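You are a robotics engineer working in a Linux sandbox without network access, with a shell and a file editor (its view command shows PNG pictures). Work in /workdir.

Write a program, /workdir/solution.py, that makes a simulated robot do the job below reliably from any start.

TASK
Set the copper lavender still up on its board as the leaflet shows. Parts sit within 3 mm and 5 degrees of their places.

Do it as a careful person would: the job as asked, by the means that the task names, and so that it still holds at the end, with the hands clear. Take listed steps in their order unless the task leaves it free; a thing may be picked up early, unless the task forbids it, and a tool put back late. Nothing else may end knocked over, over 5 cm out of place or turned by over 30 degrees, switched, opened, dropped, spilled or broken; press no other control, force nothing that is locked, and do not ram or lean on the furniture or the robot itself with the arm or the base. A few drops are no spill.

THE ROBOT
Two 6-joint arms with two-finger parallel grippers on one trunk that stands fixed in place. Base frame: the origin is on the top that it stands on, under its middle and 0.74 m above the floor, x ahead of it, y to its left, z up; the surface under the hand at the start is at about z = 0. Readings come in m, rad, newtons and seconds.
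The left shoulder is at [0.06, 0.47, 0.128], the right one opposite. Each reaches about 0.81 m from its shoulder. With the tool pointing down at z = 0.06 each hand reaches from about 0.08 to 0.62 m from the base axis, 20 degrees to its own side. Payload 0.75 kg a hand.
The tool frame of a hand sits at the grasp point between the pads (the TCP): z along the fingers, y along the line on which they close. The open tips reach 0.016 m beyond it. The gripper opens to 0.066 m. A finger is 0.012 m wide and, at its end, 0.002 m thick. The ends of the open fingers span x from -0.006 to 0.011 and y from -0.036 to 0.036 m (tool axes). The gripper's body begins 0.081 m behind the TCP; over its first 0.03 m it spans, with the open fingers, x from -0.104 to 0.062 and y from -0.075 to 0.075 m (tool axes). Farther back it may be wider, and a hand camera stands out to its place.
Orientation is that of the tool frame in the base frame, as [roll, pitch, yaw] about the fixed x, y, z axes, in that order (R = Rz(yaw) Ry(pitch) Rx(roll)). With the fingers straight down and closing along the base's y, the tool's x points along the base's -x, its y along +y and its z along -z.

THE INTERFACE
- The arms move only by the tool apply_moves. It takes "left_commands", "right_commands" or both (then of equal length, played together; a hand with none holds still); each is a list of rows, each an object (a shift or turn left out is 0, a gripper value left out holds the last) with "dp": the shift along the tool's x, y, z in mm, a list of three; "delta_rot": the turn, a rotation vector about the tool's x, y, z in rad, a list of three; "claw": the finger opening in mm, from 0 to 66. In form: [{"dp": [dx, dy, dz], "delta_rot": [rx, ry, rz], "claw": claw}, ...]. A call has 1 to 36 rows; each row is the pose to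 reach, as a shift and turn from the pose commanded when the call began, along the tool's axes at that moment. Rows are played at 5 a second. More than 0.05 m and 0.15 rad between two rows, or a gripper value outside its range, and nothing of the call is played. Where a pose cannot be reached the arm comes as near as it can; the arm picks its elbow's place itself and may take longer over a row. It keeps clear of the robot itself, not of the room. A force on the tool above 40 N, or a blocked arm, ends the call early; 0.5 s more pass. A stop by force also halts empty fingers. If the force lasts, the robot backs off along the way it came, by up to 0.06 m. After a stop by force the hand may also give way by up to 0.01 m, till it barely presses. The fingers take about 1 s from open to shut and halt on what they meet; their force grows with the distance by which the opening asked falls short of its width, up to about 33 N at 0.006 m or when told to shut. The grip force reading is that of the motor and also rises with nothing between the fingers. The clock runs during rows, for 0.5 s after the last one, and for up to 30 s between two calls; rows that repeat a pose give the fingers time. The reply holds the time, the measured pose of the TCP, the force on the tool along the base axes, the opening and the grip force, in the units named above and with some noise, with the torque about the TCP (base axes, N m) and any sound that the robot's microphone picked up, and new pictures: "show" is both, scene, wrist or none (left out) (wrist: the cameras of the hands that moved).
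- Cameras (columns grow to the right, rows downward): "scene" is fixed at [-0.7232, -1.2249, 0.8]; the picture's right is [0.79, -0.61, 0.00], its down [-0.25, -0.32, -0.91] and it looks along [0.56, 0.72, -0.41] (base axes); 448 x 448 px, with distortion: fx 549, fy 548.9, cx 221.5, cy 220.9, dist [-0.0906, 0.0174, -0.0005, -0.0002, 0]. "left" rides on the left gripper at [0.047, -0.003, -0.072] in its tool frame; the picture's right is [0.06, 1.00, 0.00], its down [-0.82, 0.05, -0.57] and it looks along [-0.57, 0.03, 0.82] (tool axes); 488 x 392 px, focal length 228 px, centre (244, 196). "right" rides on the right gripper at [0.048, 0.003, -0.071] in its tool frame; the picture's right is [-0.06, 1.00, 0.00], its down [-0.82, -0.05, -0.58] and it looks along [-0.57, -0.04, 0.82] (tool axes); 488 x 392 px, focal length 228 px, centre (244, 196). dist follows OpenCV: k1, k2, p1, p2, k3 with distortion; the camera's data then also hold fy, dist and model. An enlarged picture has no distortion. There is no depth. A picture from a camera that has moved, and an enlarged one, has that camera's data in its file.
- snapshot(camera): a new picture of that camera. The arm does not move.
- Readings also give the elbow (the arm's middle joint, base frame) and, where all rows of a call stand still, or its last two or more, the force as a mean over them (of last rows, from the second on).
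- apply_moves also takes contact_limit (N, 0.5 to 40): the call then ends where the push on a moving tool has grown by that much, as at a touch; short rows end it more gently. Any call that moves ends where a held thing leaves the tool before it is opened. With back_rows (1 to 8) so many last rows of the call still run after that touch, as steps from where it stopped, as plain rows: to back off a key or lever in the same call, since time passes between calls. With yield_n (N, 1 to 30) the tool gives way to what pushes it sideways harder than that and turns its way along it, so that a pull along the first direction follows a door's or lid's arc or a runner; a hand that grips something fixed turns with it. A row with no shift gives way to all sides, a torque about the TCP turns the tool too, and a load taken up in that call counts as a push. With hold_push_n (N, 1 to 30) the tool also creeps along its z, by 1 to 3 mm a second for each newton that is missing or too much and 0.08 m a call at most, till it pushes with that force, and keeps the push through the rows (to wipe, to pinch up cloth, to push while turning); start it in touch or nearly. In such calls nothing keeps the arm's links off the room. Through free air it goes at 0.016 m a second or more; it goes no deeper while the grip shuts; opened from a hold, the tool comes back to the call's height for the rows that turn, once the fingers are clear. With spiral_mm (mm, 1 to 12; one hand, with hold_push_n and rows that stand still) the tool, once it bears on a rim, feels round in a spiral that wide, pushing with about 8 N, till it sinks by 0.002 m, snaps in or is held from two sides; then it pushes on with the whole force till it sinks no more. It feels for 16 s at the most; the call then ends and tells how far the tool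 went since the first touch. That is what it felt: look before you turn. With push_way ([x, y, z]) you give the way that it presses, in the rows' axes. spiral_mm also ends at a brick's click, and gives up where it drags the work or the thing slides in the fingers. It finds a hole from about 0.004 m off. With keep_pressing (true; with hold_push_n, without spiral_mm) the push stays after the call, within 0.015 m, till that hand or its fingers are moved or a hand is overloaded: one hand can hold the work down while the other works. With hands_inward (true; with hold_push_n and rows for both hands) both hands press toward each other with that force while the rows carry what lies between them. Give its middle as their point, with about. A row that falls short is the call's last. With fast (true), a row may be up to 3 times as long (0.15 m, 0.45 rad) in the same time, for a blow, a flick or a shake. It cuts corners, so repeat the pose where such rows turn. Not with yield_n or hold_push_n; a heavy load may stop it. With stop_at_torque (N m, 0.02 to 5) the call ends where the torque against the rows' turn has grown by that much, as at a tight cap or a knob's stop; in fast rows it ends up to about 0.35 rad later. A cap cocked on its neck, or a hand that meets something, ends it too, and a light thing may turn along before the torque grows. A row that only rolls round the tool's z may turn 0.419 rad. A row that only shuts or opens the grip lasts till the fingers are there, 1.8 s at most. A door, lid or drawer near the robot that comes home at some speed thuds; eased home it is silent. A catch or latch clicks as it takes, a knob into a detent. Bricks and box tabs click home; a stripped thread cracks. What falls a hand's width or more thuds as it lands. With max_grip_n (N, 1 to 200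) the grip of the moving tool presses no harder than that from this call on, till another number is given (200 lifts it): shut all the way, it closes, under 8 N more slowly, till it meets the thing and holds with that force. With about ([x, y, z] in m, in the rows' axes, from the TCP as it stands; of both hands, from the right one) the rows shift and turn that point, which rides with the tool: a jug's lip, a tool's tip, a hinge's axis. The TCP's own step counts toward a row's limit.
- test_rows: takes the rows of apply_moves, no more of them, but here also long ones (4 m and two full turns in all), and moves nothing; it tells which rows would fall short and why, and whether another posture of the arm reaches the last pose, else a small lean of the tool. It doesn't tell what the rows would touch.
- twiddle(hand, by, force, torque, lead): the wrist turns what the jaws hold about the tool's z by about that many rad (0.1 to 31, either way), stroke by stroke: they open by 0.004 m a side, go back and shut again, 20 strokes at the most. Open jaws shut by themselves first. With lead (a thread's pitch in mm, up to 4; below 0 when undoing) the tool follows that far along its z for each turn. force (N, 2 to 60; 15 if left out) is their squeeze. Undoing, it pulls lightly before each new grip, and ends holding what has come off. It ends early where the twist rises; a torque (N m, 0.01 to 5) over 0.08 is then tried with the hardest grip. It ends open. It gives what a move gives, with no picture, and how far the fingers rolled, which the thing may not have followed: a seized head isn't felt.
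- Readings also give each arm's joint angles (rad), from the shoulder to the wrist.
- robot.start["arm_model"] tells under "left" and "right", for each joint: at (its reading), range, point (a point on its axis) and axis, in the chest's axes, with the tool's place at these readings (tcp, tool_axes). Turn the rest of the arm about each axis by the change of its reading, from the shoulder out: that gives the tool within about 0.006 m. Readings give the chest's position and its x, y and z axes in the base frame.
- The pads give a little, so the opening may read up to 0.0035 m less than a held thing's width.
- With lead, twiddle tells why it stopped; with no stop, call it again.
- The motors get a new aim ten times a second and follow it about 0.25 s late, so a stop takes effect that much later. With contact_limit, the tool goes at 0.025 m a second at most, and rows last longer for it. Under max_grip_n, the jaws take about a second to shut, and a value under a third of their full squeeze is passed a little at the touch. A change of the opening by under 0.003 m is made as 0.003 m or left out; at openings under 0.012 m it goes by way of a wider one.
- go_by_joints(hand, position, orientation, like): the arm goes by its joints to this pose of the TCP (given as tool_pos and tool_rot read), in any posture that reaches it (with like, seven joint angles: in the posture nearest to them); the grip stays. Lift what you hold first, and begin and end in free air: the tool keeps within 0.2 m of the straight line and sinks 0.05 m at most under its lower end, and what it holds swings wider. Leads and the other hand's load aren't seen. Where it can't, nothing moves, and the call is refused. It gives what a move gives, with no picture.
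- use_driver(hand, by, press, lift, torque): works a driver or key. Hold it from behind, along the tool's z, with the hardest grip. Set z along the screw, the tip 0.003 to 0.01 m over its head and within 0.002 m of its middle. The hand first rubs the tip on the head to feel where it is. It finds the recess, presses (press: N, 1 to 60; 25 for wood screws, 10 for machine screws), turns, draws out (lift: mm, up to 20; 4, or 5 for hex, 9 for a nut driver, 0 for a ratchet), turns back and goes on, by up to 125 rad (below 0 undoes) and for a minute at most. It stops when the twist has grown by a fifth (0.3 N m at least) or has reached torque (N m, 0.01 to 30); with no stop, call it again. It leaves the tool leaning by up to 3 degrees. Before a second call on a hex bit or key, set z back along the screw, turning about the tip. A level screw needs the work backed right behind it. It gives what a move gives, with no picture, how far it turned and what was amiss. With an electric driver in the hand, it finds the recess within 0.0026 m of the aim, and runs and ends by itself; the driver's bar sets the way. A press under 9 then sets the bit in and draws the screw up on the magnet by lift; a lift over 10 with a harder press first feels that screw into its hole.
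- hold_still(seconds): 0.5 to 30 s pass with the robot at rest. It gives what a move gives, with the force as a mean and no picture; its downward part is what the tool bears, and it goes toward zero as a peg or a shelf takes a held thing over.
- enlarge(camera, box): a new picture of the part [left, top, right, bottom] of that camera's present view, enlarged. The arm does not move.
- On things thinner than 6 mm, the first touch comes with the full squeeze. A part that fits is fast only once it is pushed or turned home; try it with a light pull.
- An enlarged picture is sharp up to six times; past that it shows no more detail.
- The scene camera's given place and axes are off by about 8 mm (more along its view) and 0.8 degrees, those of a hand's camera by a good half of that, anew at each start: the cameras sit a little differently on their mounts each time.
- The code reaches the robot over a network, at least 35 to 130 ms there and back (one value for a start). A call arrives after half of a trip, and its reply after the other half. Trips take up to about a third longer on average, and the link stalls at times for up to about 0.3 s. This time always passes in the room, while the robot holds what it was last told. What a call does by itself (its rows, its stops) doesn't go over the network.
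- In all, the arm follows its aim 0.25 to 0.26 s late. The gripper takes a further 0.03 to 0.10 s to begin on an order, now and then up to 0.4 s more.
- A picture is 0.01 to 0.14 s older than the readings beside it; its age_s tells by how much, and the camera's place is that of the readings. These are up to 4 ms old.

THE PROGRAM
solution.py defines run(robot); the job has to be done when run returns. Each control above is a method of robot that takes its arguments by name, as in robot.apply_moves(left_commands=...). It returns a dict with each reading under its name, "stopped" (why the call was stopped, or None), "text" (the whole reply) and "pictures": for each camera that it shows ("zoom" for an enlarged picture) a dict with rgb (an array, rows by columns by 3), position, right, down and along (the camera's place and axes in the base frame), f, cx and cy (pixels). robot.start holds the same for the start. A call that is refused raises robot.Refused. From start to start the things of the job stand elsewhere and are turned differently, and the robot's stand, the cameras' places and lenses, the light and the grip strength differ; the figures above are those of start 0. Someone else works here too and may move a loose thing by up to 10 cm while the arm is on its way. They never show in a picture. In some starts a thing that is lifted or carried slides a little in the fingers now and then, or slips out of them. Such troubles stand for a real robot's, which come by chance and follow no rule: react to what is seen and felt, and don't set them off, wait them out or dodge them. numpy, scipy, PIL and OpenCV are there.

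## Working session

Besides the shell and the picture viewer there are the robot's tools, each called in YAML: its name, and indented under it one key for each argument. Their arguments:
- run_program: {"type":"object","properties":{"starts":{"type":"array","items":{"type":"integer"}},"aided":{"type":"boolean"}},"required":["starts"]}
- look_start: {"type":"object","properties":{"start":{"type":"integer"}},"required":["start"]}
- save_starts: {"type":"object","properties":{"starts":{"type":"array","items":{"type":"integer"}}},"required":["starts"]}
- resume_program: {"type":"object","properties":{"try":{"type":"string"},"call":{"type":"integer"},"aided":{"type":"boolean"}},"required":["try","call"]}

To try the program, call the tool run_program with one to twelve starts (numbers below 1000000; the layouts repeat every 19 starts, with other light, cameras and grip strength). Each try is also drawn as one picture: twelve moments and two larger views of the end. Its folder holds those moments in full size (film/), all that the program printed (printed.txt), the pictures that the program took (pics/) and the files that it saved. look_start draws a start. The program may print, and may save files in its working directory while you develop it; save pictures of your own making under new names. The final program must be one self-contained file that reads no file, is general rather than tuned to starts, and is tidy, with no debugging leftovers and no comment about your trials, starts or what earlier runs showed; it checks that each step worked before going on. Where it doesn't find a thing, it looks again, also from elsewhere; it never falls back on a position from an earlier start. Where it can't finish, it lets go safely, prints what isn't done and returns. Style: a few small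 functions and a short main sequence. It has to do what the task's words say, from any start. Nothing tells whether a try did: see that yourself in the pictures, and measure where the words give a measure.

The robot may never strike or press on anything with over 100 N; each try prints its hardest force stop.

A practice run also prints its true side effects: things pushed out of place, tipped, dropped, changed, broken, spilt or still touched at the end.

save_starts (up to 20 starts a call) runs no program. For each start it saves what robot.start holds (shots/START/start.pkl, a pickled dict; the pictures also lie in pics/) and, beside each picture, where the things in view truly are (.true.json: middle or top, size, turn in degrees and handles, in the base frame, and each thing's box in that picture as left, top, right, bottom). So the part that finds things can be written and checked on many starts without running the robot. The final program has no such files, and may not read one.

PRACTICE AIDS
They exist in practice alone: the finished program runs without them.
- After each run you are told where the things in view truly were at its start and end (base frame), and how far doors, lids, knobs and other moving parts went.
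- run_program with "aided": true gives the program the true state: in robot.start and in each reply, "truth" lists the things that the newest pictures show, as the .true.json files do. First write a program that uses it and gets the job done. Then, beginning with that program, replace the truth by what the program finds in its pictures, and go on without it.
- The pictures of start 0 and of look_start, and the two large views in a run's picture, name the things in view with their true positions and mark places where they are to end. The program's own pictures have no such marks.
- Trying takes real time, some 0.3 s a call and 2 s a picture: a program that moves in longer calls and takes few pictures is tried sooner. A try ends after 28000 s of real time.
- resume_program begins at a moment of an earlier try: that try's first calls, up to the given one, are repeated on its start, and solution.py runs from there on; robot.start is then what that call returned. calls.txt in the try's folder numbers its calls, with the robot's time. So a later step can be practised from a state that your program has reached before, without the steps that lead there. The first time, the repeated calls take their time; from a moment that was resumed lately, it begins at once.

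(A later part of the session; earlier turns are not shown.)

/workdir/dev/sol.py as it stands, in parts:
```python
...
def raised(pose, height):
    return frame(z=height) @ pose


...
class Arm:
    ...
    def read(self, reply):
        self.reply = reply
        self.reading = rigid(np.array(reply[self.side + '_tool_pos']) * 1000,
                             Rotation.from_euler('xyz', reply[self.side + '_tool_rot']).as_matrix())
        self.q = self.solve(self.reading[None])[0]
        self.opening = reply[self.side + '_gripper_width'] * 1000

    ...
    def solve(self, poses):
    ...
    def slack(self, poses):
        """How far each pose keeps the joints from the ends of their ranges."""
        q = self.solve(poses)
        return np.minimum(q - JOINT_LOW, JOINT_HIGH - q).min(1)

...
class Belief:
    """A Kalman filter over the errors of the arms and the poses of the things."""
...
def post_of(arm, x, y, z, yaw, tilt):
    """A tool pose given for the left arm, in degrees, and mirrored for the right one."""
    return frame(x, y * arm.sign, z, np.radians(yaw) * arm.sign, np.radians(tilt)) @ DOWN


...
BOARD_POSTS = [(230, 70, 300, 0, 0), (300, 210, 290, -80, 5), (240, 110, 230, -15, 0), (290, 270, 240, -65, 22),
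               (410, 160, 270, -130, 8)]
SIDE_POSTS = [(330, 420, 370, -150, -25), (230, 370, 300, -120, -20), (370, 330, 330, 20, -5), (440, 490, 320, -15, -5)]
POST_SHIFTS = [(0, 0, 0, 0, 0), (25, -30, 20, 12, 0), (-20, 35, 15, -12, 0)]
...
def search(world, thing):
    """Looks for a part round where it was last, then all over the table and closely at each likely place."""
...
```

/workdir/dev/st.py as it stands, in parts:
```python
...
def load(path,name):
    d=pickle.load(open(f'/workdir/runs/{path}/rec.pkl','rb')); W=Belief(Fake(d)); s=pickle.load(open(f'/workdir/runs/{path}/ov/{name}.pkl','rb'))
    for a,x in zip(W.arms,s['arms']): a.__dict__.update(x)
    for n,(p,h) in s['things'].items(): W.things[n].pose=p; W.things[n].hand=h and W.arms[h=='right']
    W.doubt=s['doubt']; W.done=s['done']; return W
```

```bash
cd /workdir; cat src/h_hand.py; grep 020_start71 /tmp/msgs.txt | head -30 | cut -c1-260; grep 024_ /tmp/msgs.txt | cut -c1-260
```

```text
# ------------------------------------------------------------------------------------ handling

SLIDE = np.array([2.5, .5, 4, .02, .05, .03])
SETTLE = np.array([1, 1, 1.5, .02, .02, .03])


def seated(thing, goal, within):
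    """Whether a part is in its seat, and less than this far above it. A sieve that is deep in can't jam."""
    pose = thing.place()
    error = between(goal, pose @ frame(yaw=0 if thing.name in KEYED else heading(inv(pose) @ goal)))
    error /= 3 if thing.name == 'sieve' else 1
    return norm(error[:2]) < 3.5 and abs(error[2]) < within and norm(error[3:]) < .06


def unload(world, arm):
    """A change of load bends the arm a little differently."""
    world.loosen(arm, [0, .001, .001, .001, .002, .001])


def pick(world, thing, arm, grasp):
    """Closes in on a part by sight, grips it and lifts it clear."""
    part, opening = PARTS[thing.name], min(PARTS[thing.name].width + 24, 66)
    park(world, world.other(arm))
    travel(world, arm, backed(thing.pose @ grasp, 50))
    arm.grip(opening)
    world.unsettle(thing, [3, 3, 0, 0, 0, .05])
    for back, within, needed in ((20, 2, .65), (0, 1, .45), (0, 1.4, .45)):
        if world.fit([world.look(arm)], [thing], needed, tries=100) < needed:
            arm.glide(backed(arm.tool(), 50))
            raise Trouble(f'the {thing.name} is not where it was')
        goal = backed(thing.pose @ grasp, back)
        if norm((arm.tool() - goal)[:3, 3] * [1, 1, .35]) > within:
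            arm.reach(goal, PAD, within)
    arm.grip(0)
    if not max(part.width - 4.5, 1) < arm.opening < part.width + 2:
        let_go(world, arm, opening, 50)
        raise Trouble(f'the fingers did not close on the {thing.name}')
    note_holder(world)
    lift = 30 if thing.middle()[2] < 50 else part.depth + 22
    world.put(thing, inv(grasp), hand=arm)
    unload(world, arm)
    arm.glide(raised(arm.tool(), lift))


def let_go(world, arm, opening, distance):
    """Stops pressing, opens the fingers and draws them straight back."""
    arm.relax()
    for thing in world.things.values():
        if thing.hand is arm:
            world.put(thing, thing.place())
    arm.grip(opening)
    unload(world, arm)
    arm.glide(backed(arm.tool(), distance))


def orient(world, views):
    """Finds out where the cameras are, from the board and what has been set up on it."""
    for sigma in (0, .003, .008):
        for view in views:
            world.loosen(view.arm, [sigma] * 6)
        if world.fit(views, standing(world), .58, tries=32 + int(2e4 * sigma)) >= .58:
            return
    raise Trouble('what stands on the board is not as it was')


def feet(name, pose):
    """The places at which a part meets its seat."""
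    return carry(pose, PIPE_ENDS if name == 'pipe' else np.array([[0, 0, PARTS[name].depth + 5]]))


def face(world, arm, name, avoid):
    """Turns a free hand's camera on a part's seat and tells where the camera is."""
    view = look_out(world, arm, feet(name, seat_of(world, name)), min(PARTS[name].width + 5, 28), avoid, SIDE_VIEWS)
    world.loosen(arm, [.002] * 6)
    orient(world, [view])
    return view.camera()[:3, 3]


def watch(world, thing, arm, goal):
    """Measures a part and what it goes on with both cameras. A far slide has to fit clearly better than none."""
    places = (feet(thing.name, goal) + feet(thing.name, thing.place())) / 2
    views = [world.look(arm)] + [world.look(world.other(arm), place, 140 - 40 * (thing.name == 'pipe')) for place in places]
    orient(world, views)
    doubt, needed = world.doubt.copy(), .8
    for scale in (1, 3, 1):
        world.doubt = doubt.copy()
        if thing.hand:
            world.loosen(thing, scale * SLIDE, inv(thing.pose) @ PAD)
        else:
            world.unsettle(thing, scale * SETTLE)
        share = world.fit(views, [thing], needed, tries=100 * scale)
        if share >= needed:
            return
        needed = max(share + .1, .62) if scale == 1 else .62
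    raise Trouble(f'the {thing.name} is not where it should be')


def lower(world, thing, goal_of):
    """Lowers a part into its seat; on the rim, it edges toward the middle. Tells whether it went in."""
    arm, depth, free = thing.hand, PARTS[thing.name].depth, thing.hand.support()
    for _ in range(3):
        for _ in range(4):
            *way, above = (thing.place() - goal_of())[:3, 3]
            if above < 1:
                break
            on_rim = abs(above - depth) < 2
            down = 1 if on_rim else above + 2 if above < depth else above - depth + min(depth + 2, 7)
            arm.push([*-unit(way) * np.clip(norm(way), .8, 1.5) * on_rim, -down * (arm.support() - free < 15)])
        if (thing.place() - goal_of())[2, 3] > depth - 20:
            watch(world, thing, arm, goal_of())
        if seated(thing, goal_of(), min(depth - 1.3, 3.5, 60 / depth)):
            return True
    return False


def place(world, thing, goal_of):
    """Brings the held part over its seat, lines it up by sight and lowers it in."""
    arm, part, eyes = thing.hand, PARTS[thing.name], []

    def tool_for(height):
        goal = goal_of()
        turn = 0 if thing.name in KEYED else heading(inv(goal) @ thing.place())
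        return raised(goal @ frame(yaw=turn), part.depth + height) @ inv(thing.pose)

    travel(world, arm, raised(goal_of() @ inv(thing.pose), part.depth + 30))
    for attempt in range(4):
        if attempt % 2 == 0:
            eyes.append(face(world, world.other(arm), thing.name, [(arm.tool() @ LENS)[:3, 3], *eyes]))
            watch(world, thing, arm, goal_of())
        arm.reach(tool_for(10), thing.pose, 2)
        watch(world, thing, arm, goal_of())
        arm.reach(tool_for(5), thing.pose, .7)
        if lower(world, thing, goal_of):
            return let_go(world, arm, part.width + 12, part.depth + 35)
        arm.glide(tool_for(20))
    raise Trouble(f'the {thing.name} does not go into its seat')


def set_down(world, thing, spots):
    """Puts the held part down, by feel, in the first of these poses that the hand can get to."""
    arm = thing.hand
    for spot in spots:
        with contextlib.suppress(Trouble):
            travel(world, arm, raised(spot @ inv(thing.pose), 35))
            break
    else:
        raise Trouble(f'the {thing.name} cannot be put down')
    arm.glide(raised(arm.tool(), -12))
    free = arm.support()
    while arm.support() - free < 9 and (thing.place() - spot)[2, 3] > -12:
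        arm.push([0, 0, -4])
    let_go(world, arm, PARTS[thing.name].width + 16, 50)


def free_hands(world):
    """Puts down what the hands still hold, no more tilted than it is, and takes them up and away."""
    for thing in world.things.values():
        arm = thing.hand
        if arm and arm.opening < 1.2:
            world.put(thing, thing.place())
        elif arm:
            arm.glide(raised(arm.tool(), 25))
            pose = thing.place()
            pose = frame(*-thing.middle()[:2], -bulk(thing.name, pose)[:, 3].min()) @ pose
            spots = [spot @ frame(yaw=turn) @ pose for spot in free_spots(world, thing)[:20] for turn in (0, 1, -1)]
            set_down(world, thing, [world.things['holder'].pose] * int(thing.name == 'pipe' and pose[2, 2] > .9) + spots)
    for arm in world.arms:
        park(world, arm)


# ------------------------------------------------------------------------------------- the job

def confirm(world, thing):
    """Counts a part as done if it has been measured in its seat."""
    goal = seat_of(world, thing.name)
    if seated(thing, goal, 1.7):
        level = frame(*thing.pose[:2, 3], goal[2, 3], heading(thing.pose))
        world.put(thing, level, [.2, .2, .2, .002, .002, .01], base=world.things['board'])
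        world.done = [name for name in PARTS if name in (*world.done, thing.name)]
    return thing.name in world.done


def inspect(world):
    """Looks again at the topmost parts of what has been set up, and at those that are no longer covered."""
    covered = set()
    for thing in [world.things[name] for name in world.done[::-1]]:
        was = thing.middle()
        if thing.name not in covered:
            world.done.remove(thing.name)
            try:
                face(world, world.arms[1], thing.name, [face(world, world.arms[0], thing.name, [])])
                watch(world, thing, world.arms[0], thing.pose)
            except Trouble:
                search(world, thing)
            confirm(world, thing)
        if norm(thing.middle() - was) < 25:
            covered.update(PARTS[thing.name].covers)


def next_part(world):
    """The first part that is not done, unless a later one has to be cleared off the board."""
    todo = [world.things[name] for name in PARTS if name not in world.done]
    strays = [thing for thing in todo[1:] if thing.pose is not None and on_board(world, thing.middle(), BULK[thing.name][0][2])]
    return [*strays[::-1], *todo][0], bool(strays)


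def move_part(world, thing, aside):
    """Puts a part into its seat; if it is in the way or can't go there in one grip, stands it on the table."""
    name = thing.name
    goal = world.things['board'].pose @ frame(z=100) if aside else seat_of(world, name)
    plan = plan_move(world, name, thing.pose, goal)
    if aside or plan.cost >= IMPOSSIBLE:
        spot, plan = plan_stopover(world, thing, goal)
        pick(world, thing, plan.arm, plan.grasp)
        set_down(world, thing, [spot @ plan.turn])
        return search(world, thing)
    pick(world, thing, plan.arm, plan.grasp)
    place(world, thing, lambda: seat_of(world, name) @ plan.turn)
    watch(world, thing, plan.arm, seat_of(world, name))
    if not confirm(world, thing):
        print(f'the {name} is not seated yet')


def recover(world, thing):
    """After a mishap: frees the hands, finds the part and, if it was over the board, checks what stands there."""
    over_board = thing.pose is not None and thing.place()[2, 3] > 8 and on_board(world, thing.middle(), 60)
    free_hands(world)
    search(world, thing)
    if over_board:
        inspect(world)


def assemble(world):
    """Fits part after part, and puts right what goes wrong on the way."""
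    troubled = None
    for _ in range(len(PARTS) + 14):
        if len(world.done) == len(PARTS):
            return
        thing, aside = next_part(world)
        try:
            if troubled or thing.pose is None:
                thing, troubled = troubled or thing, None
                recover(world, thing)
            else:
                move_part(world, thing, aside)
        except Trouble as trouble:
            print(trouble)
            troubled = thing


def run(robot):
    world = Belief(robot)
    for steps in ((find_all, assemble), (free_hands,)):
        try:
            for do in steps:
                do(world)
        except (Trouble, robot.Refused) as trouble:
            print(trouble)
    missing = [name for name in PARTS if name not in world.done]
    print('not set up: ' + ', '.join(missing) if missing else 'the still is set up')
020_start71 329 right hand out of reach, approached as far as the arm can: row 28 (row 28: joint 5 at its end (1 is at the shoulder); short by 0.007 m and 0.087 rad)
020_start71 417 right hand out of reach, approached as far as the arm can: row 2 (row 2: joint 5 at its end (1 is at the shoulder); short by 0.008 m and 0.017 rad)
020_start71 419 right hand out of reach, approached as far as the arm can: row 1 (row 1: joint 5 at its end (1 is at the shoulder); short by 0.013 m and 0.105 rad)
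020_start71 421 right hand out of reach, approached as far as the arm can: row 1 (row 1: joint 5 at its end (1 is at the shoulder); short by 0.025 m and 0.105 rad)
020_start71 423 right hand out of reach, approached as far as the arm can: row 1 (row 1: joint 5 at its end (1 is at the shoulder); short by 0.022 m and 0.122 rad)
020_start71 425 right hand out of reach, approached as far as the arm can: row 1 (row 1: joint 5 at its end (1 is at the shoulder); short by 0.005 m and 0.07 rad)
020_start71 426 right hand out of reach, approached as far as the arm can: row 2 (row 2: joint 5 at its end (1 is at the shoulder); short by 0.015 m and 0.105 rad)
020_start71 428 right hand out of reach, approached as far as the arm can: row 21 (row 21: joint 6 at its end (1 is at the shoulder); short by 0.013 m and 0.087 rad)
020_start71 431 right hand out of reach, approached as far as the arm can: row 16 (row 16: joint 5 at its end (1 is at the shoulder); short by 0.004 m and 0.017 rad)
020_start71 433 right hand out of reach, approached as far as the arm can: row 1 (row 1: joint 5 at its end (1 is at the shoulder); short by 0.037 m and 0.07 rad)
020_start71 435 right hand out of reach, approached as far as the arm can: row 1 (row 1: joint 5 at its end (1 is at the shoulder); short by 0.039 m and 0.017 rad)
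020_start71 436 right hand out of reach, approached as far as the arm can: row 1 (row 1: joint 5 at its end (1 is at the shoulder); short by 0.042 m and 0.017 rad)
020_start71 438 right hand out of reach, approached as far as the arm can: row 1 (row 1: joint 5 at its end (1 is at the shoulder); short by 0.045 m and 0.07 rad)
020_start71 440 right hand out of reach, approached as far as the arm can: row 1 (row 1: joint 5 at its end (1 is at the shoulder); short by 0.013 m and 0.087 rad)
020_start71 443 right hand out of reach, approached as far as the arm can: row 2 (row 2: the arm is stretched; short by 0.021 m and 0.122 rad)
020_start71 444 right hand out of reach, approached as far as the arm can: row 1 (row 1: joint 5 at its end (1 is at the shoulder); short by 0.042 m and 0.035 rad)
020_start71 445 right hand out of reach, approached as far as the arm can: row 1 (row 1: joint 5 at its end (1 is at the shoulder); short by 0.043 m and 0.035 rad)
020_start71 447 right hand out of reach, approached as far as the arm can: row 1 (row 1: joint 5 at its end (1 is at the shoulder); short by 0.041 m and 0.035 rad)
020_start71 449 right hand out of reach, approached as far as the arm can: row 1 (row 1: joint 5 at its end (1 is at the shoulder); short by 0.038 m and 0.122 rad)
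020_start71 451 right hand out of reach, approached as far as the arm can: row 1 (row 1: joint 5 at its end (1 is at the shoulder); short by 0.041 m and 0.122 rad)
020_start71 452 right hand out of reach, approached as far as the arm can: row 1 (row 1: joint 5 at its end (1 is at the shoulder); short by 0.044 m and 0.035 rad)
020_start71 453 right hand out of reach, approached as far as the arm can: row 1 (row 1: joint 5 at its end (1 is at the shoulder); short by 0.043 m and 0.035 rad)
020_start71 455 right hand out of reach, approached as far as the arm can: row 1 (row 1: joint 5 at its end (1 is at the shoulder); short by 0.043 m and 0.035 rad)
020_start71 457 right hand out of reach, approached as far as the arm can: row 1 (row 1: joint 5 at its end (1 is at the shoulder); short by 0.011 m and 0.052 rad)
020_start71 460 right hand out of reach, approached as far as the arm can: row 4 (row 4: the arm is stretched; short by 0.033 m and 0.122 rad)
020_start71 480 right hand out of reach, approached as far as the arm can: row 1 (row 1: the arm is stretched; short by 0.04 m and 0.035 rad)
020_start71 482 right hand out of reach, approached as far as the arm can: row 1 (row 1: the arm is stretched; short by 0.041 m and 0.07 rad)
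020_start71 484 right hand out of reach, approached as far as the arm can: row 14 (row 14: the arm is stretched; short by 0.011 m and 0.035 rad)
020_start71 498 right hand out of reach, approached as far as the arm can: row 4 (row 4: joint 6 at its end (1 is at the shoulder); short by 0.004 m and 0.052 rad)
024_start115 52 left hand out of reach, approached as far as the arm can: row 9 (row 9: joint 5 at its end (1 is at the shoulder); short by 0.011 m and 0.035 rad)
024_start115 61 right hand out of reach, approached as far as the arm can: row 7 (row 7: joint 5 at its end (1 is at the shoulder); short by 0.022 m and 0.07 rad)
024_start115 123 right hand out of reach, approached as far as the arm can: row 3 (row 3: the arm is stretched; short by 0.012 m and 0.017 rad)
024_start115 124 the left wrist leant on something, up to 8 N
024_start115 127 right hand out of reach, approached as far as the arm can: row 1 (row 1: the arm is stretched; short by 0.043 m and 0.052 rad)
024_start115 128 right hand out of reach, approached as far as the arm can: row 1 (row 1: the arm is stretched; short by 0.043 m and 0.052 rad)
024_start115 135 right hand out of reach, approached as far as the arm can: row 1 (row 1: the arm is stretched; short by 0.043 m and 0.052 rad)
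024_start115 161 right hand out of reach, approached as far as the arm can: row 1 (row 1: the arm is stretched; short by 0.043 m and 0.052 rad)
024_start115 162 right hand out of reach, approached as far as the arm can: row 1 (row 1: the arm is stretched; short by 0.043 m and 0.052 rad)
024_start115 169 right hand out of reach, approached as far as the arm can: row 1 (row 1: the arm is stretched; short by 0.042 m and 0.052 rad)
024_start115 194 right hand out of reach, approached as far as the arm can: row 1 (row 1: the arm is stretched; short by 0.043 m and 0.052 rad)
024_start115 195 right hand out of reach, approached as far as the arm can: row 1 (row 1: the arm is stretched; short by 0.044 m and 0.052 rad)
024_start115 202 right hand out of reach, approached as far as the arm can: row 1 (row 1: the arm is stretched; short by 0.044 m and 0.052 rad)
024_start115 227 right hand out of reach, approached as far as the arm can: row 1 (row 1: the arm is stretched; short by 0.042 m and 0.052 rad)
024_start115 228 right hand out of reach, approached as far as the arm can: row 1 (row 1: the arm is stretched; short by 0.043 m and 0.052 rad)
024_start118 61 right hand out of reach, approached as far as the arm can: row 7 (row 7: joint 5 at its end (1 is at the shoulder); short by 0.021 m and 0.07 rad)
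024_start118 94 right hand out of reach, approached as far as the arm can: row 3 (row 3: the arm is stretched; short by 0.024 m and 0.052 rad)
```

```bash
cd /workdir; sed -E 's/^[^ ]+ [0-9]+ //; s/[0-9.]+/N/g' /tmp/msgs.txt | sort | uniq -c | sort -rn | head -20; grep 019_start43 /tmp/msgs.txt | head -5 | cut -c1-250; cat dev/t21.py dev/t22.py dev/t23.py dev/st.py; cat > /tmp/sl.py <<'E'
import sys; sys.path.insert(0,'/workdir/dev')
from sol import *
import pickle
r=pickle.load(open('/workdir/runs/024_start115/rec.pkl','rb'))
print(r['start']['arm_model']['left'])
class R: start=r['start']
W=Belief(R)
for sh in POST_SHIFTS:
    for p in np.add(BOARD_POSTS+SIDE_POSTS,sh):
        a=W.arms[0]; pose=post_of(a,*p)
        print(p, [round(float(a.slack(raised(pose,h)[None])[0]),2) for h in (0,30,60,90)], a.solve(pose[None])[0].round(2))
E
python3 /tmp/sl.py
```

```text
    126 left hand out of reach, approached as far as the arm can: row N (row N: joint N at its end (N is at the shoulder); short by N m and N rad)
     68 left hand out of reach, approached as far as the arm can: row N (row N: the arm would meet the robot's body; short by N m and N rad)
     26 right hand out of reach, approached as far as the arm can: row N (row N: joint N at its end (N is at the shoulder); short by N m and N rad)
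     18 right hand out of reach, approached as far as the arm can: row N (row N: the arm is stretched; short by N m and N rad)
     13 left hand out of reach, approached as far as the arm can: row N (row N: the arm is stretched; short by N m and N rad)
      1 the left wrist leant on something, up to N N
      1 the left forearm leant on something, up to N N
019_start43 335 left hand out of reach, approached as far as the arm can: row 9 (row 9: joint 5 at its end (1 is at the shoulder); short by 0.023 m and 0.07 rad)
019_start43 336 left hand out of reach, approached as far as the arm can: row 1 (row 1: joint 5 at its end (1 is at the shoulder); short by 0.005 m and 0.07 rad)
019_start43 338 left hand out of reach, approached as far as the arm can: row 1 (row 1: joint 5 at its end (1 is at the shoulder); short by 0.017 m and 0.122 rad)
019_start43 339 left hand out of reach, approached as far as the arm can: row 2 (row 2: joint 5 at its end (1 is at the shoulder); short by 0.033 m and 0.087 rad)
019_start43 341 left hand out of reach, approached as far as the arm can: row 1 (row 1: joint 5 at its end (1 is at the shoulder); short by 0.043 m and 0.052 rad)
from rp import *
np.set_printoptions(precision=1,suppress=True,linewidth=200)
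for run,last in (('024_start115',126),('024_start118',96)):
    d=pickle.load(open(f'../runs/{run}/rec.pkl','rb')); W=Belief(Fake(d)); print(run)
    for i,(n,kw,o) in enumerate(d['log'][:last]):
        if n!='apply_moves': continue
        for a in W.arms:
            c=kw.get(a.side+'_commands')
            if not c: continue
            aims=np.array([a.aim@step(np.r_[r['dp'],r['delta_rot']]) for r in c]); a.read(o); a.aim=a.reading if o['stopped'] else aims[-1]
            e=between(a.aim,a.reading); head=o['text'].split('time_s')[0].strip().replace('\n',' ')
            if i<62 or i>last-7: print(i+1,a.side[0],len(c),a.reading[:3,3].round(),(a.reading-a.aim)[:3,3],np.degrees(e[3:]),'slack',a.slack(aims).min().round(2),head[:230] if len(head)>40 else '')
    del d
from rp import *
np.set_printoptions(precision=2,suppress=True,linewidth=200)
d=pickle.load(open(f'../runs/024_start115/rec.pkl','rb')); W=Belief(Fake(d))
print(d['log'][60][2]['text'][:900]); print(d['log'][60][2].keys())
print(d['start']['arm_model']['right'])
for i,(n,kw,o) in enumerate(d['log'][:124]):
    for a in W.arms:
        c=kw.get(a.side+'_commands')
        if not c: continue
        aims=np.array([a.aim@step(np.r_[r['dp'],r['delta_rot']]) for r in c]); a.read(o); a.aim=a.reading if o['stopped'] else aims[-1]
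        if (a.side=='right' and i>42) or 48<i<55: print(i+1,a.side[0],(a.reading-a.aim)[:3,3].round(),'aim',a.solve(aims[-1:])[0],'q',a.q,'J',o[a.side+'_joint angles'],'|',o['text'].split('\n')[0][:150])
import pickle,glob,collections,sys,re
for f in sorted(sum((glob.glob(f'../runs/{p}_*/rec.pkl') for p in sys.argv[1:]),[])):
    d=pickle.load(open(f,'rb'))
    for i,(n,kw,o) in enumerate(d['log']):
        if n!='apply_moves': continue
        for l in o['text'].split('\n'):
            if not re.match(r'(time_s|left_|right_|chest|(left|right) joints allow|truth|stopped|$)',l): print(f.split('/')[2],i+1,l[:170])
    del d
# the believed state of a recorded run at a call
from rp import *
def state(path,call):
    d=pickle.load(open(f'/workdir/runs/{path}/rec.pkl','rb')); W=Belief(Fake(d))
    for n,kw,o in d['log'][:call]:
        if n=='apply_moves':
            for a in W.arms:
                if a.side+'_commands' in kw: a.read(o)
    s=[s for s in d['sets'] if s[0]<=call][-1]
    for n,p in s[3].items():
        if n!='fingers': W.things[n].pose=p
    W.done=s[4]; return W
def load(path,name):
    d=pickle.load(open(f'/workdir/runs/{path}/rec.pkl','rb')); W=Belief(Fake(d)); s=pickle.load(open(f'/workdir/runs/{path}/ov/{name}.pkl','rb'))
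    for a,x in zip(W.arms,s['arms']): a.__dict__.update(x)
    for n,(p,h) in s['things'].items(): W.things[n].pose=p; W.things[n].hand=h and W.arms[h=='right']
    W.doubt=s['doubt']; W.done=s['done']; return W
{'at': [0.33161, -0.1857, 0.0, 1.727, -0.00209, 1.60919, 0.32987], 'range': [[-3.05433, 3.05433], [-1.81514, 1.22173], [0.0, 0.0], [0.03491, 3.10669], [-3.05433, 3.05433], [-1.8326, 2.19911], [-3.05433, 3.05433]], 'point': [[0.06, 0.47, -0.048], [0.06, 0.47, 0.0], [0.06, 0.47, 0.0], [0.063, 0.469, 0.3059], [0.252, 0.4039, 0.3118], [0.3465, 0.3714, 0.3147], [0.3457, 0.3719, 0.21]], 'axis': [[0.0, 0.0, -1.0], [0.3256, 0.9455, 0.0], [0.0, 0.0, 0.0], [0.3256, 0.9455, 0.0], [-0.9451, 0.3254, -0.0295], [0.3255, 0.9455, 0.0021], [0.0078, -0.0049, 1.0]], 'slides': [False, False, False, False, False, False, False], 'tcp': [0.345, 0.3723, 0.115], 'tool_axes': [[-1.0, 0.0008, 0.007], [0.0009, 1.0, 0.0049], [-0.007, 0.0049, -1.0]]}
[230  70 300   0   0] [0.18, 0.02, -0.4, -0.4] [-1.17  0.33  0.87  0.    1.94 -1.17]
[300 210 290 -80   5] [0.43, 0.32, 0.2, 0.07] [-0.8  -0.05  1.42 -0.05  1.69  0.59]
[240 110 230 -15   0] [0.5, 0.4, 0.29, 0.17] [-1.11  0.15  1.38 -0.    1.62 -0.85]
[290 270 240 -65  22] [0.8, 0.79, 0.69, 0.59] [-0.59 -0.4   1.98 -0.21  1.24  0.58]
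[ 410  160  270 -130    8] [0.2, -0.05, -0.4, -0.4] [-0.67  0.45  0.8  -0.15  1.89  1.56]
[ 330  420  370 -150  -25] [0.4, 0.3, 0.2, 0.08] [-0.44 -0.38  1.53  0.36  1.72  2.28]
[ 230  370  300 -120  -20] [0.23, 0.14, 0.04, -0.05] [-0.86 -0.47  1.82  0.35  1.89  1.32]
[370 330 330  20  -5] [0.13, 0.01, -0.14, -0.4] [-0.39  0.04  1.18 -0.06  1.99 -0.76]
[440 490 320 -15  -5] [0.1, -0.05, -0.25, -0.41] [0.04 0.2  1.   0.03 2.02 0.31]
[255  40 320  12   0] [-0.4, -0.4, -0.4, -0.4] [-1.15  0.68  0.2   0.    2.26 -1.35]
[325 180 310 -68   5] [0.33, 0.21, 0.06, -0.21] [-0.81  0.1   1.17 -0.03  1.79  0.36]
[265  80 250  -3   0] [0.37, 0.25, 0.11, -0.21] [-1.09  0.3   1.1   0.    1.75 -1.03]
[315 240 260 -53  22] [0.88, 0.78, 0.68, 0.58] [-0.68 -0.29  1.82 -0.1   1.24  0.26]
[ 435  130  290 -118    8] [-0.4, -0.4, -0.4, -0.4] [-0.68  0.75  0.2  -0.17  2.16  1.28]
[ 355  390  390 -138  -25] [0.24, 0.14, 0.01, -0.16] [-0.53 -0.19  1.28  0.44  1.88  2.05]
[ 255  340  320 -108  -20] [0.13, 0.04, -0.06, -0.17] [-0.84 -0.29  1.61  0.33  1.99  1.15]
[395 300 350  32  -5] [0.02, -0.15, -0.4, -0.42] [-0.43  0.2   0.88 -0.08  2.1  -1.03]
[465 460 340  -3  -5] [-0.07, -0.4, -0.4, -0.41] [-0.03  0.37  0.66  0.    2.19  0.03]
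[210 105 315 -12   0] [0.2, 0.07, -0.12, -0.4] [-1.18  0.18  1.04 -0.    1.92 -0.97]
[280 245 305 -92   5] [0.37, 0.26, 0.15, 0.03] [-0.76 -0.16  1.49 -0.07  1.75  0.84]
[220 145 245 -27   0] [0.49, 0.39, 0.28, 0.16] [-1.11  0.01  1.5  -0.    1.63 -0.64]
[270 305 255 -77  22] [0.72, 0.63, 0.54, 0.45] [-0.44 -0.48  1.99 -0.3   1.39  0.92]
[ 390  195  285 -142    8] [0.22, 0.08, -0.18, -0.4] [-0.63  0.31  0.96 -0.14  1.9   1.8 ]
[ 310  455  385 -162  -25] [0.14, 0.12, 0.09, 0.06] [-0.24 -0.49  1.55  0.23  1.69  2.66]
[ 210  405  315 -132  -20] [0.2, 0.12, 0.03, -0.06] [-0.84 -0.63  1.87  0.37  1.92  1.59]
[350 365 345   8  -5] [0.08, -0.04, -0.18, -0.4] [-0.32 -0.04  1.23 -0.04  2.04 -0.48]
[420 525 335 -27  -5] [0.07, -0.07, -0.27, -0.44] [0.12 0.15 1.02 0.06 2.05 0.62]
```

```bash
cd /workdir/runs; for f in 02[1-4]_*/log.txt; do awk -v f=$f '/move_part sieve/{s=1} s&&/  plan /{printf "%s %s %s %s | ", f,$3,$4,$6; s=0; p=1} p&&/let_go/{q=1} q&&/TRUTH/{printf "%s ",$0} q&&/move_part|recover/{p=0;q=0; print ""}' $f; done | cut -c1-220; sed -n '/move_part sieve/,/move_part head/p' 024_start106/log.txt | head -40 | cut -c1-200
```

```text
(no output)
```

```bash
cd /workdir; cat dev/t19.py dev/ov.py dev/rp.py; ls runs/024_start106 runs/024_start106/ov | head -120 | tr '\n' ' '
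```

```text
from rp import *
d=pickle.load(open(f'../runs/{sys.argv[1]}/rec.pkl','rb')); s=sys.argv[2]
for i in range(int(sys.argv[3]),int(sys.argv[4])):
    n,kw,o=d['log'][i]
    if s+'_commands' in kw:
        tr=o.get('truth') or []; tr=tr['things'] if isinstance(tr,dict) else tr
        print(i+1,len(kw[s+'_commands']),np.array(o[s+'_tool_pos'])*1000,np.degrees(o[s+'_tool_rot']),o[s+'_force'],o[s+'_gripper_width'],np.array(kw[s+'_commands'][-1]['dp']))
    else:
        tr=o.get('truth') or []; tr=tr['things'] if isinstance(tr,dict) else tr
        print(i+1,n,[(t['centre'],t.get('tilt')) for t in tr if sys.argv[5] in t['name']])
import sys,cv2,glob,numpy as np
# ov.py scale RUN:call ...
s=float(sys.argv[1]); ims=[]
for a in sys.argv[2:]:
    d,n=a.split(':'); fs=glob.glob(f'/workdir/runs/{d}/ov/{int(n):03d}_*'); import os; ims.append(cv2.imread(max(fs,key=os.path.getmtime)))
w=max(i.shape[1] for i in ims); o=np.vstack([cv2.copyMakeBorder(i,0,0,0,w-i.shape[1],0) for i in ims])
cv2.imwrite('/workdir/view/a.png',cv2.resize(o,None,fx=s,fy=s,interpolation=cv2.INTER_AREA))
import sys,pickle,json,glob,time; sys.path.insert(0,'/workdir/dev')
import sol
from sol import *
np.set_printoptions(precision=2,suppress=True,linewidth=200)
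class Fake:
    def __init__(s,d): s.start=d['start']
    def snapshot(s,**k): return s.out
    enlarge=snapshot
def rdir(k): return sorted(glob.glob(f'/workdir/runs/*_start{k}/rec.pkl'))[-1] if isinstance(k,int) else k
def replay(k):
    d=pickle.load(open(rdir(k),'rb')); r=Fake(d); W=Belief(r)
    def gen():
        for n,kw,o in d['log']:
            if n=='apply_moves':
                for a in W.arms:
                    if a.side+'_commands' in kw: a.read(o)
            elif n=='snapshot':
                r.out=o; yield W.look(W.arms[kw['camera']=='right'])
    return W,gen()
def truth(k):
    T=json.load(open(f'/workdir/shots/{k%19}/pics/000_scene.true.json'))['things']
    for c in('left','right'): T+=json.load(open(f'/workdir/shots/{k%19}/pics/000_{c}.true.json'))['things']
    o={}
    for t in T:
        n=t['name'].split()[-1]; P=frame(t['centre'][0]*1000,t['centre'][1]*1000,0,np.radians(t['yaw']))
        o[n]=P@frame(-20.5) if n=='cooler' else P
    return o
def overlay(W,v,things=None,sc=2,masked=True):
    m=v.clear; im=v.rgb[:,:,::-1].copy(); im[(m>0)&(cv2.erode(m,np.ones((3,3)))==0)]=(0,255,0)
    im=cv2.resize(im,None,fx=sc,fy=sc,interpolation=cv2.INTER_CUBIC)
    for t in things or W.things.values():
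        if t.pose is None or not t.pieces: continue
        rows=W.visible(v,t,m if masked else None)
        for u in (v.pixels(carry(inv(v.camera()),rows[:,:3]))+.5)*sc-.5:
            if abs(u).max()<5000: cv2.circle(im,(int(u[0]*16),int(u[1]*16)),int(8+4*sc),(255,255,0),-1,cv2.LINE_AA,4)
    return im
def sheet(ims,n,name='a'):
    ims=list(ims)
    while len(ims)%n: ims.append(ims[0]*0)
    cv2.imwrite(f'/workdir/view/{name}.png',np.vstack([np.hstack(ims[i:i+n]) for i in range(0,len(ims),n)]))
STARTS=[19,20,21,22,23,24,25,27,30,32]
runs/024_start106: calls.txt film film.png log.txt ov pics printed.txt rec.pkl solution.py  runs/024_start106/ov: 062.move_part.pkl 066_burner.jpg 070_burner.jpg 076_burner.jpg 083_burner.jpg 088_burner.jpg 092_burner.jpg 097.move_part.pkl 097_burner.jpg 101_ring.jpg 103_ring.jpg 108_ring.jpg 115_ring.jpg 120_ring.jpg 127_ring.jpg 132.move_part.pkl 132_ring.jpg 137_boiler.jpg 139_boiler.jpg 145_boiler.jpg 152_boiler.jpg 155_boiler.jpg 163_boiler.jpg 168.move_part.pkl 168_boiler.jpg 172_column.jpg 175_column.jpg 177_column.jpg 184_column.jpg 189_column.jpg 194_column.jpg 199.move_part.pkl 199_boiler.jpg 199_column.jpg 203_sieve.jpg 206_sieve.jpg 209_sieve.jpg 216_sieve.jpg 219_sieve.jpg 233_column.jpg 236.search.pkl 242.inspect.pkl 242_sieve.jpg 248.search.pkl 248_column.jpg 256.move_part.pkl 256_column.jpg 257.search.pkl 263_sieve.jpg 302.search.pkl 340.search.pkl 378.search.pkl 
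```

```bash
cd /workdir/runs; sed -n '/^199/,/^24[0-9]/p' 024_start106/log.txt | head -40 | cut -c1-220; python3 - <<'E'
import glob,re
for f in sorted(glob.glob('02[0-4]_*/log.txt')):
    L=open(f).read().split('\n')
    for i,l in enumerate(L):
        if 'plan_move sieve' in l:
            j=next((k for k in range(i+1,len(L)) if 'plan_move' in L[k]),len(L))
            print(f[:-8],L[i+1].strip(),'|',' '.join(x.split('TRUTH')[1][:70] for x in L[i:j] if 'TRUTH' in x and 'sieve' not in x),'|',' '.join(x[:50] for x in L[i:j] if '!!' in x)[:100])
E
```

```text
199   fit board,burner,ring,boiler 0.75 at [368.21  -5.68  52.74] d [ 0.07 -0.01 -0.11] [-0. -0. -0.]
199   fit column 0.87 at [367.46  -4.78 109.05] d [-0.53 -0.2  -0.39] [-0.5  0.7 -0. ]
199   seated column True [-0.72 -0.1   0.3 ] [0.2 0.4 0. ] support 
199 move_part  sieve 
199 plan_move  sieve  
199   plan 0.7 right tilt 20
199 pick  sieve right 
203   fit sieve 0.91 at [506.95 -82.16  -0.  ] d [ 0.54 -1.18 -0.01] [ 0. -0. -0.]
205   reach 2 [ 2.  -0.3  7.7] [ 1.1 -0.8  3.9] turn [ 0.  -0.5 -0.2]
206   fit sieve 0.91 at [506.63 -82.41   0.01] d [-0.31 -0.25  0.02] [-0.  0.  0.]
208   reach 2 [-1.3 -1.1 -1.2] [ 0.3  0.9 -0. ] turn [-0.   0.1 -0.2]
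209   fit sieve 0.92 at [506.74 -82.27   0.03] d [0.1  0.13 0.02] [-0.  0. -0.]
211   width 10.3
211 place  sieve 
212 look_out  left    
214   post [326.65 121.04 248.78 -72.18  60.81  -0.08]
216   fit sieve 0.89 at [365.73  -5.33 190.88] d [-0.43  0.03  1.75] [ 0.2 -0.1 -0. ]
217   reach 1 [0.1 0.2 4.5] turn [-0.2 -0.3 -0.2]
219   fit sieve 0.91 at [368.1   -5.27 172.79] d [-0.18 -0.51 -0.82] [-0.6  0.2  0.1]
224   reach 5 [0.3 0.2 1.7] [-0.2 -0.7  0.4] [ 0.7 -0.4  1.3] [ 0.8 -0.6  1. ] [ 0.1 -0.2 -1.7] turn [-0.4 -0.4  0. ]
224 lower  sieve 
228   seated sieve True [0.08 0.11 1.67] [ 0.5 -1.3 -0. ] support 6.6
228 let_go  right  
231   TRUTH column [369.  -6. 134.] -> [368.  -8. 138.] -170.0 {'tilt': 22, 'foot_top_z': [0.1, 0.175]}
231   TRUTH sieve [368.  -6. 136.] -> [368.  -9. 139.] 124.0 {'tilt': 22, 'foot_top_z': [0.11, 0.168]}
233   fit board,burner,ring,boiler,column 0.55 at [367.42  -5.15 109.29] d [-0. -0.  0.] [-0. -0.  0.]
233   fit board,burner,ring,boiler,column 0.56 at [367.42  -5.15 109.29] d [ 0.  0. -0.] [-0. -0.  0.]
233   fit board,burner,ring,boiler,column 0.57 at [367.42  -5.15 109.29] d [ 0.  0. -0.] [ 0.  0. -0.]
233   !! move_part Trouble('what stands on the board is not as it was')
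233 recover  sieve
233 free_hands 
236 search  sieve
236 look_round  
236 look_out  right    
238   post [ 284.04 -153.07  254.67   59.66    6.36   -0.48]
238 look_out  right    
240   post [202.12  -6.4  252.3    0.41   7.14  -0.52]
```

```bash
cd /workdir/dev; python3 t19.py 024_start106 right 217 234 column; python3 ov.py .6 024_start106:219 024_start106:233
```

```text
218 snapshot [([0.369, -0.006, 0.134], 0)]
219 enlarge [([0.369, -0.006, 0.134], 0)]
220 9 [366.9  -0.4 202.5] [-177.73   21.72 -118.89] [9.5, 14.8, 5.2] 0.0103 [2.42 0.41 6.06]
221 9 [366.6  -1.3 201.2] [-177.9    21.43 -118.89] [10.8, 16.8, 6.3] 0.0103 [0.59 0.11 0.78]
222 10 [367.5  -0.8 202.1] [-177.79   21.31 -118.89] [9.8, 16.2, 4.9] 0.0103 [-0.42  0.13  0.38]
223 9 [367.3  -1.3 201.8] [-177.67   21.77 -118.89] [9.8, 14.4, 4.0] 0.0103 [0.27 0.57 0.65]
224 9 [366.8  -0.8 199.1] [-177.73   21.49 -118.77] [9.6, 15.7, 5.2] 0.0103 [0.08 0.82 0.53]
225 8 [366.2  -0.9 189.6] [-177.73   21.49 -118.77] [8.4, 12.6, 2.8] 0.0103 [4.13 0.29 9.44]
226 20 [366.2  -1.4 157.5] [-177.73   22.   -118.83] [8.7, 13.4, 3.1] 0.0105 [14.35  1.   32.79]
227 4 [366.1  -1.6 157.6] [-177.67   22.29 -118.83] [9.3, 14.7, 5.2] 0.0105 [1.48 0.1  3.37]
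228 4 [366.   -1.7 157.5] [-177.73   22.8  -118.77] [8.5, 12.9, 6.6] 0.0105 [1.51 0.1  3.45]
229 4 [365.6  -2.3 157.2] [-177.73   22.57 -118.77] [-1.4, -2.0, -2.4] 0.0105 [-2.19 -0.99 -2.19]
230 4 [366.3  -2.1 157.9] [-177.73   22.8  -118.89] [3.8, 5.3, 2.4] 0.0232 [-0.  0. -0.]
231 18 [350.6 -27.1 229. ] [-177.16   22.69 -118.6 ] [1.3, 1.7, -5.3] 0.0236 [ -5.21  -2.1  -86.55]
232 snapshot [([0.368, -0.008, 0.138], 22)]
233 enlarge [([0.368, -0.008, 0.138], 22)]
234 apply_moves [([0.368, -0.008, 0.138], 22)]
```

View /workdir/view/a.png

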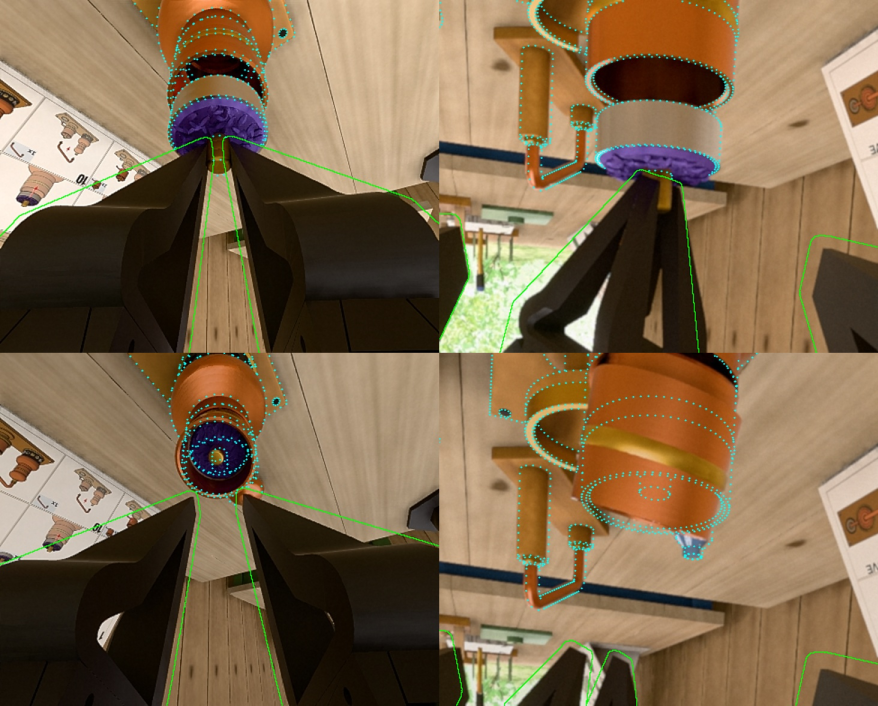

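```bash
cd /workdir/runs; python3 - <<'E'
import glob,re,collections
C=collections.defaultdict(list)
for f in sorted(glob.glob('02[0-4]_*/log.txt')):
    L=open(f).read().split('\n')
    for i,l in enumerate(L):
        m=re.search(r'plan_move +(\w+)',l)
        if m and 'tilt' in L[i+1]:
            C[m[1]].append(int(L[i+1].split()[-1]))
            if m[1]=='sieve':
                j=next((k for k in range(i+1,len(L)) if 'plan_move' in L[k]),len(L))
                print(f[:-8],L[i+1].strip(),'|',' '.join(x.split('TRUTH')[1][:50] for x in L[i:j] if 'TRUTH' in x and 'sieve' not in x)[:100],'|',' '.join(x[:50] for x in L[i:j] if '!!' in x)[:60])
for k,v in C.items(): print(k,sorted(collections.Counter(v).items()))
E
```

```text
020_start67 164   plan 0.0 left tilt 5 |  | 169   !! pick Trouble('the sieve is not where it w 169   !! 
020_start67 177   plan 0.0 left tilt 0 |  | 189   !! place Trouble('dropped on purpose') 189   !! move_p
020_start67 197   plan 0.0 left tilt 0 |  | 
020_start68 168   plan 0.5 right tilt 20 |  | 
020_start69 173   plan 0.5 left tilt 20 |  column [370.  45. 134.] -> [368.  47. 135.] -93.0 | 
020_start70 168   plan 0.0 left tilt 0 |  | 
020_start71 153   plan 0.0 left tilt 0 |  | 
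021_start68 162   plan 0.5 right tilt 20 |  | 
021_start69 161   plan 0.5 left tilt 20 |  | 
021_start71 169   plan 0.0 left tilt 0 |  | 
021_start76 160   plan 0.5 right tilt 20 |  | 175   !! place Trouble('dropped on purpose') 175   !! move_p
021_start76 189   plan 0.5 right tilt 20 |  | 
021_start77 194   plan 0.0 left tilt 0 |  | 
021_start78 181   plan 0.0 left tilt 0 |  | 
021_start79 162   plan 0.0 left tilt 0 |  | 
022_start80 154   plan 0.0 left tilt 0 |  | 
022_start81 217   plan 0.1 left tilt 10 |  | 
022_start82 155   plan 0.0 left tilt 0 |  | 
022_start83 174   plan 0.5 left tilt 20 |  | 
022_start84 187   plan 0.0 left tilt 5 |  | 
022_start85 179   plan 0.8 left tilt 25 |  | 
022_start86 154   plan 0.0 left tilt 5 |  | 
022_start87 217   plan 0.6 right tilt 20 |  | 
022_start88 204   plan 0.5 left tilt 20 |  | 
022_start89 174   plan 0.0 left tilt 0 |  | 
022_start90 161   plan 0.0 left tilt 0 |  | 
022_start91 172   plan 0.9 left tilt 25 |  | 
023_start100 205   plan 0.1 left tilt 10 |  | 
023_start101 154   plan 0.0 left tilt 0 |  | 
023_start102 190   plan 0.5 left tilt 20 |  | 195   !! pick Trouble('the sieve is not where it w 195   !! 
023_start102 203   plan 0.3 left tilt 15 |  | 
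023_start103 182   plan 0.0 left tilt 5 |  | 
023_start92 159   plan 0.0 left tilt 0 |  | 
023_start93 162   plan 0.0 left tilt 5 |  | 
023_start94 155   plan 0.0 left tilt 0 |  | 
023_start95 186   plan 0.5 right tilt 20 |  | 194   !! pick Trouble('the sieve is not where it w 194   !! 
023_start95 202   plan 0.1 left tilt 10 |  | 
023_start96 157   plan 0.0 left tilt 0 |  | 
023_start97 200   plan 0.0 left tilt 0 |  | 
023_start98 166   plan 0.0 left tilt 0 |  | 175   !! pick Trouble('the sieve is not where it w 175   !! 
023_start98 183   plan 0.0 left tilt 0 |  | 191   !! pick Trouble('the sieve is not where it w 191   !! 
023_start98 199   plan 0.0 left tilt 0 |  | 208   !! pick Trouble('the sieve is not where it w 208   !! 
023_start98 216   plan 0.0 left tilt 0 |  | 224   !! pick Trouble('the sieve is not where it w 224   !! 
023_start98 232   plan 0.0 left tilt 0 |  | 240   !! pick Trouble('the sieve is not where it w 240   !! 
023_start99 166   plan 0.0 left tilt 0 |  | 
024_start104 202   plan 0.8 left tilt 25 |  | 
024_start105 159   plan 0.0 left tilt 0 |  | 
024_start106 199   plan 0.7 right tilt 20 |  column [369.  -6. 134.] -> [368.  -8. 138.] -170. | 233   !! move_part Trouble('what stands on the boa
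024_start106 256   plan 106.0 right tilt 30 |  | 256   !! plan_stopover Trouble('the sieve cannot b 256   !! 
024_start107 204   plan 0.5 left tilt 20 |  | 
024_start108 161   plan 0.0 left tilt 0 |  | 172   !! pick Trouble('the left arm was stopped: s 172   !! 
024_start108 180   plan 0.0 left tilt 0 |  | 
024_start109 186   plan 0.0 left tilt 0 |  | 
024_start110 202   plan 1.0 left tilt 25 |  | 
024_start113 206   plan 0.0 left tilt 0 |  | 
024_start117 165   plan 0.0 left tilt 0 |  | 176   !! place Trouble('the left arm was stopped:  176   !! 
024_start117 190   plan 0.3 left tilt 10 |  | 
024_start118 281   plan 0.0 left tilt 0 |  | 
024_start98 201   plan 0.0 left tilt 0 |  | 
burner [(0, 67), (20, 4), (25, 1), (45, 2), (50, 3), (65, 1)]
ring [(0, 78)]
boiler [(0, 36), (5, 2), (10, 4), (15, 5), (20, 9), (25, 3), (60, 5)]
column [(0, 46), (5, 6), (10, 6), (15, 5), (20, 3), (25, 3), (30, 2), (65, 2), (95, 1)]
sieve [(0, 31), (5, 5), (10, 4), (15, 1), (20, 13), (25, 4), (30, 1)]
head [(0, 22), (5, 3), (10, 4), (15, 8), (25, 8), (30, 2), (60, 3), (65, 4), (70, 2)]
flask [(0, 1), (5, 37), (10, 1), (15, 2), (35, 1)]
cooler [(0, 24), (5, 2), (10, 2), (15, 11), (20, 1), (25, 1), (35, 2), (40, 2)]
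pipe [(7, 1), (8, 3), (13, 1), (20, 3), (22, 2), (23, 7), (26, 7), (29, 1), (32, 1), (38, 7), (42, 4), (48, 2), (51, 1), (54, 1), (60, 2), (69, 1)]
```

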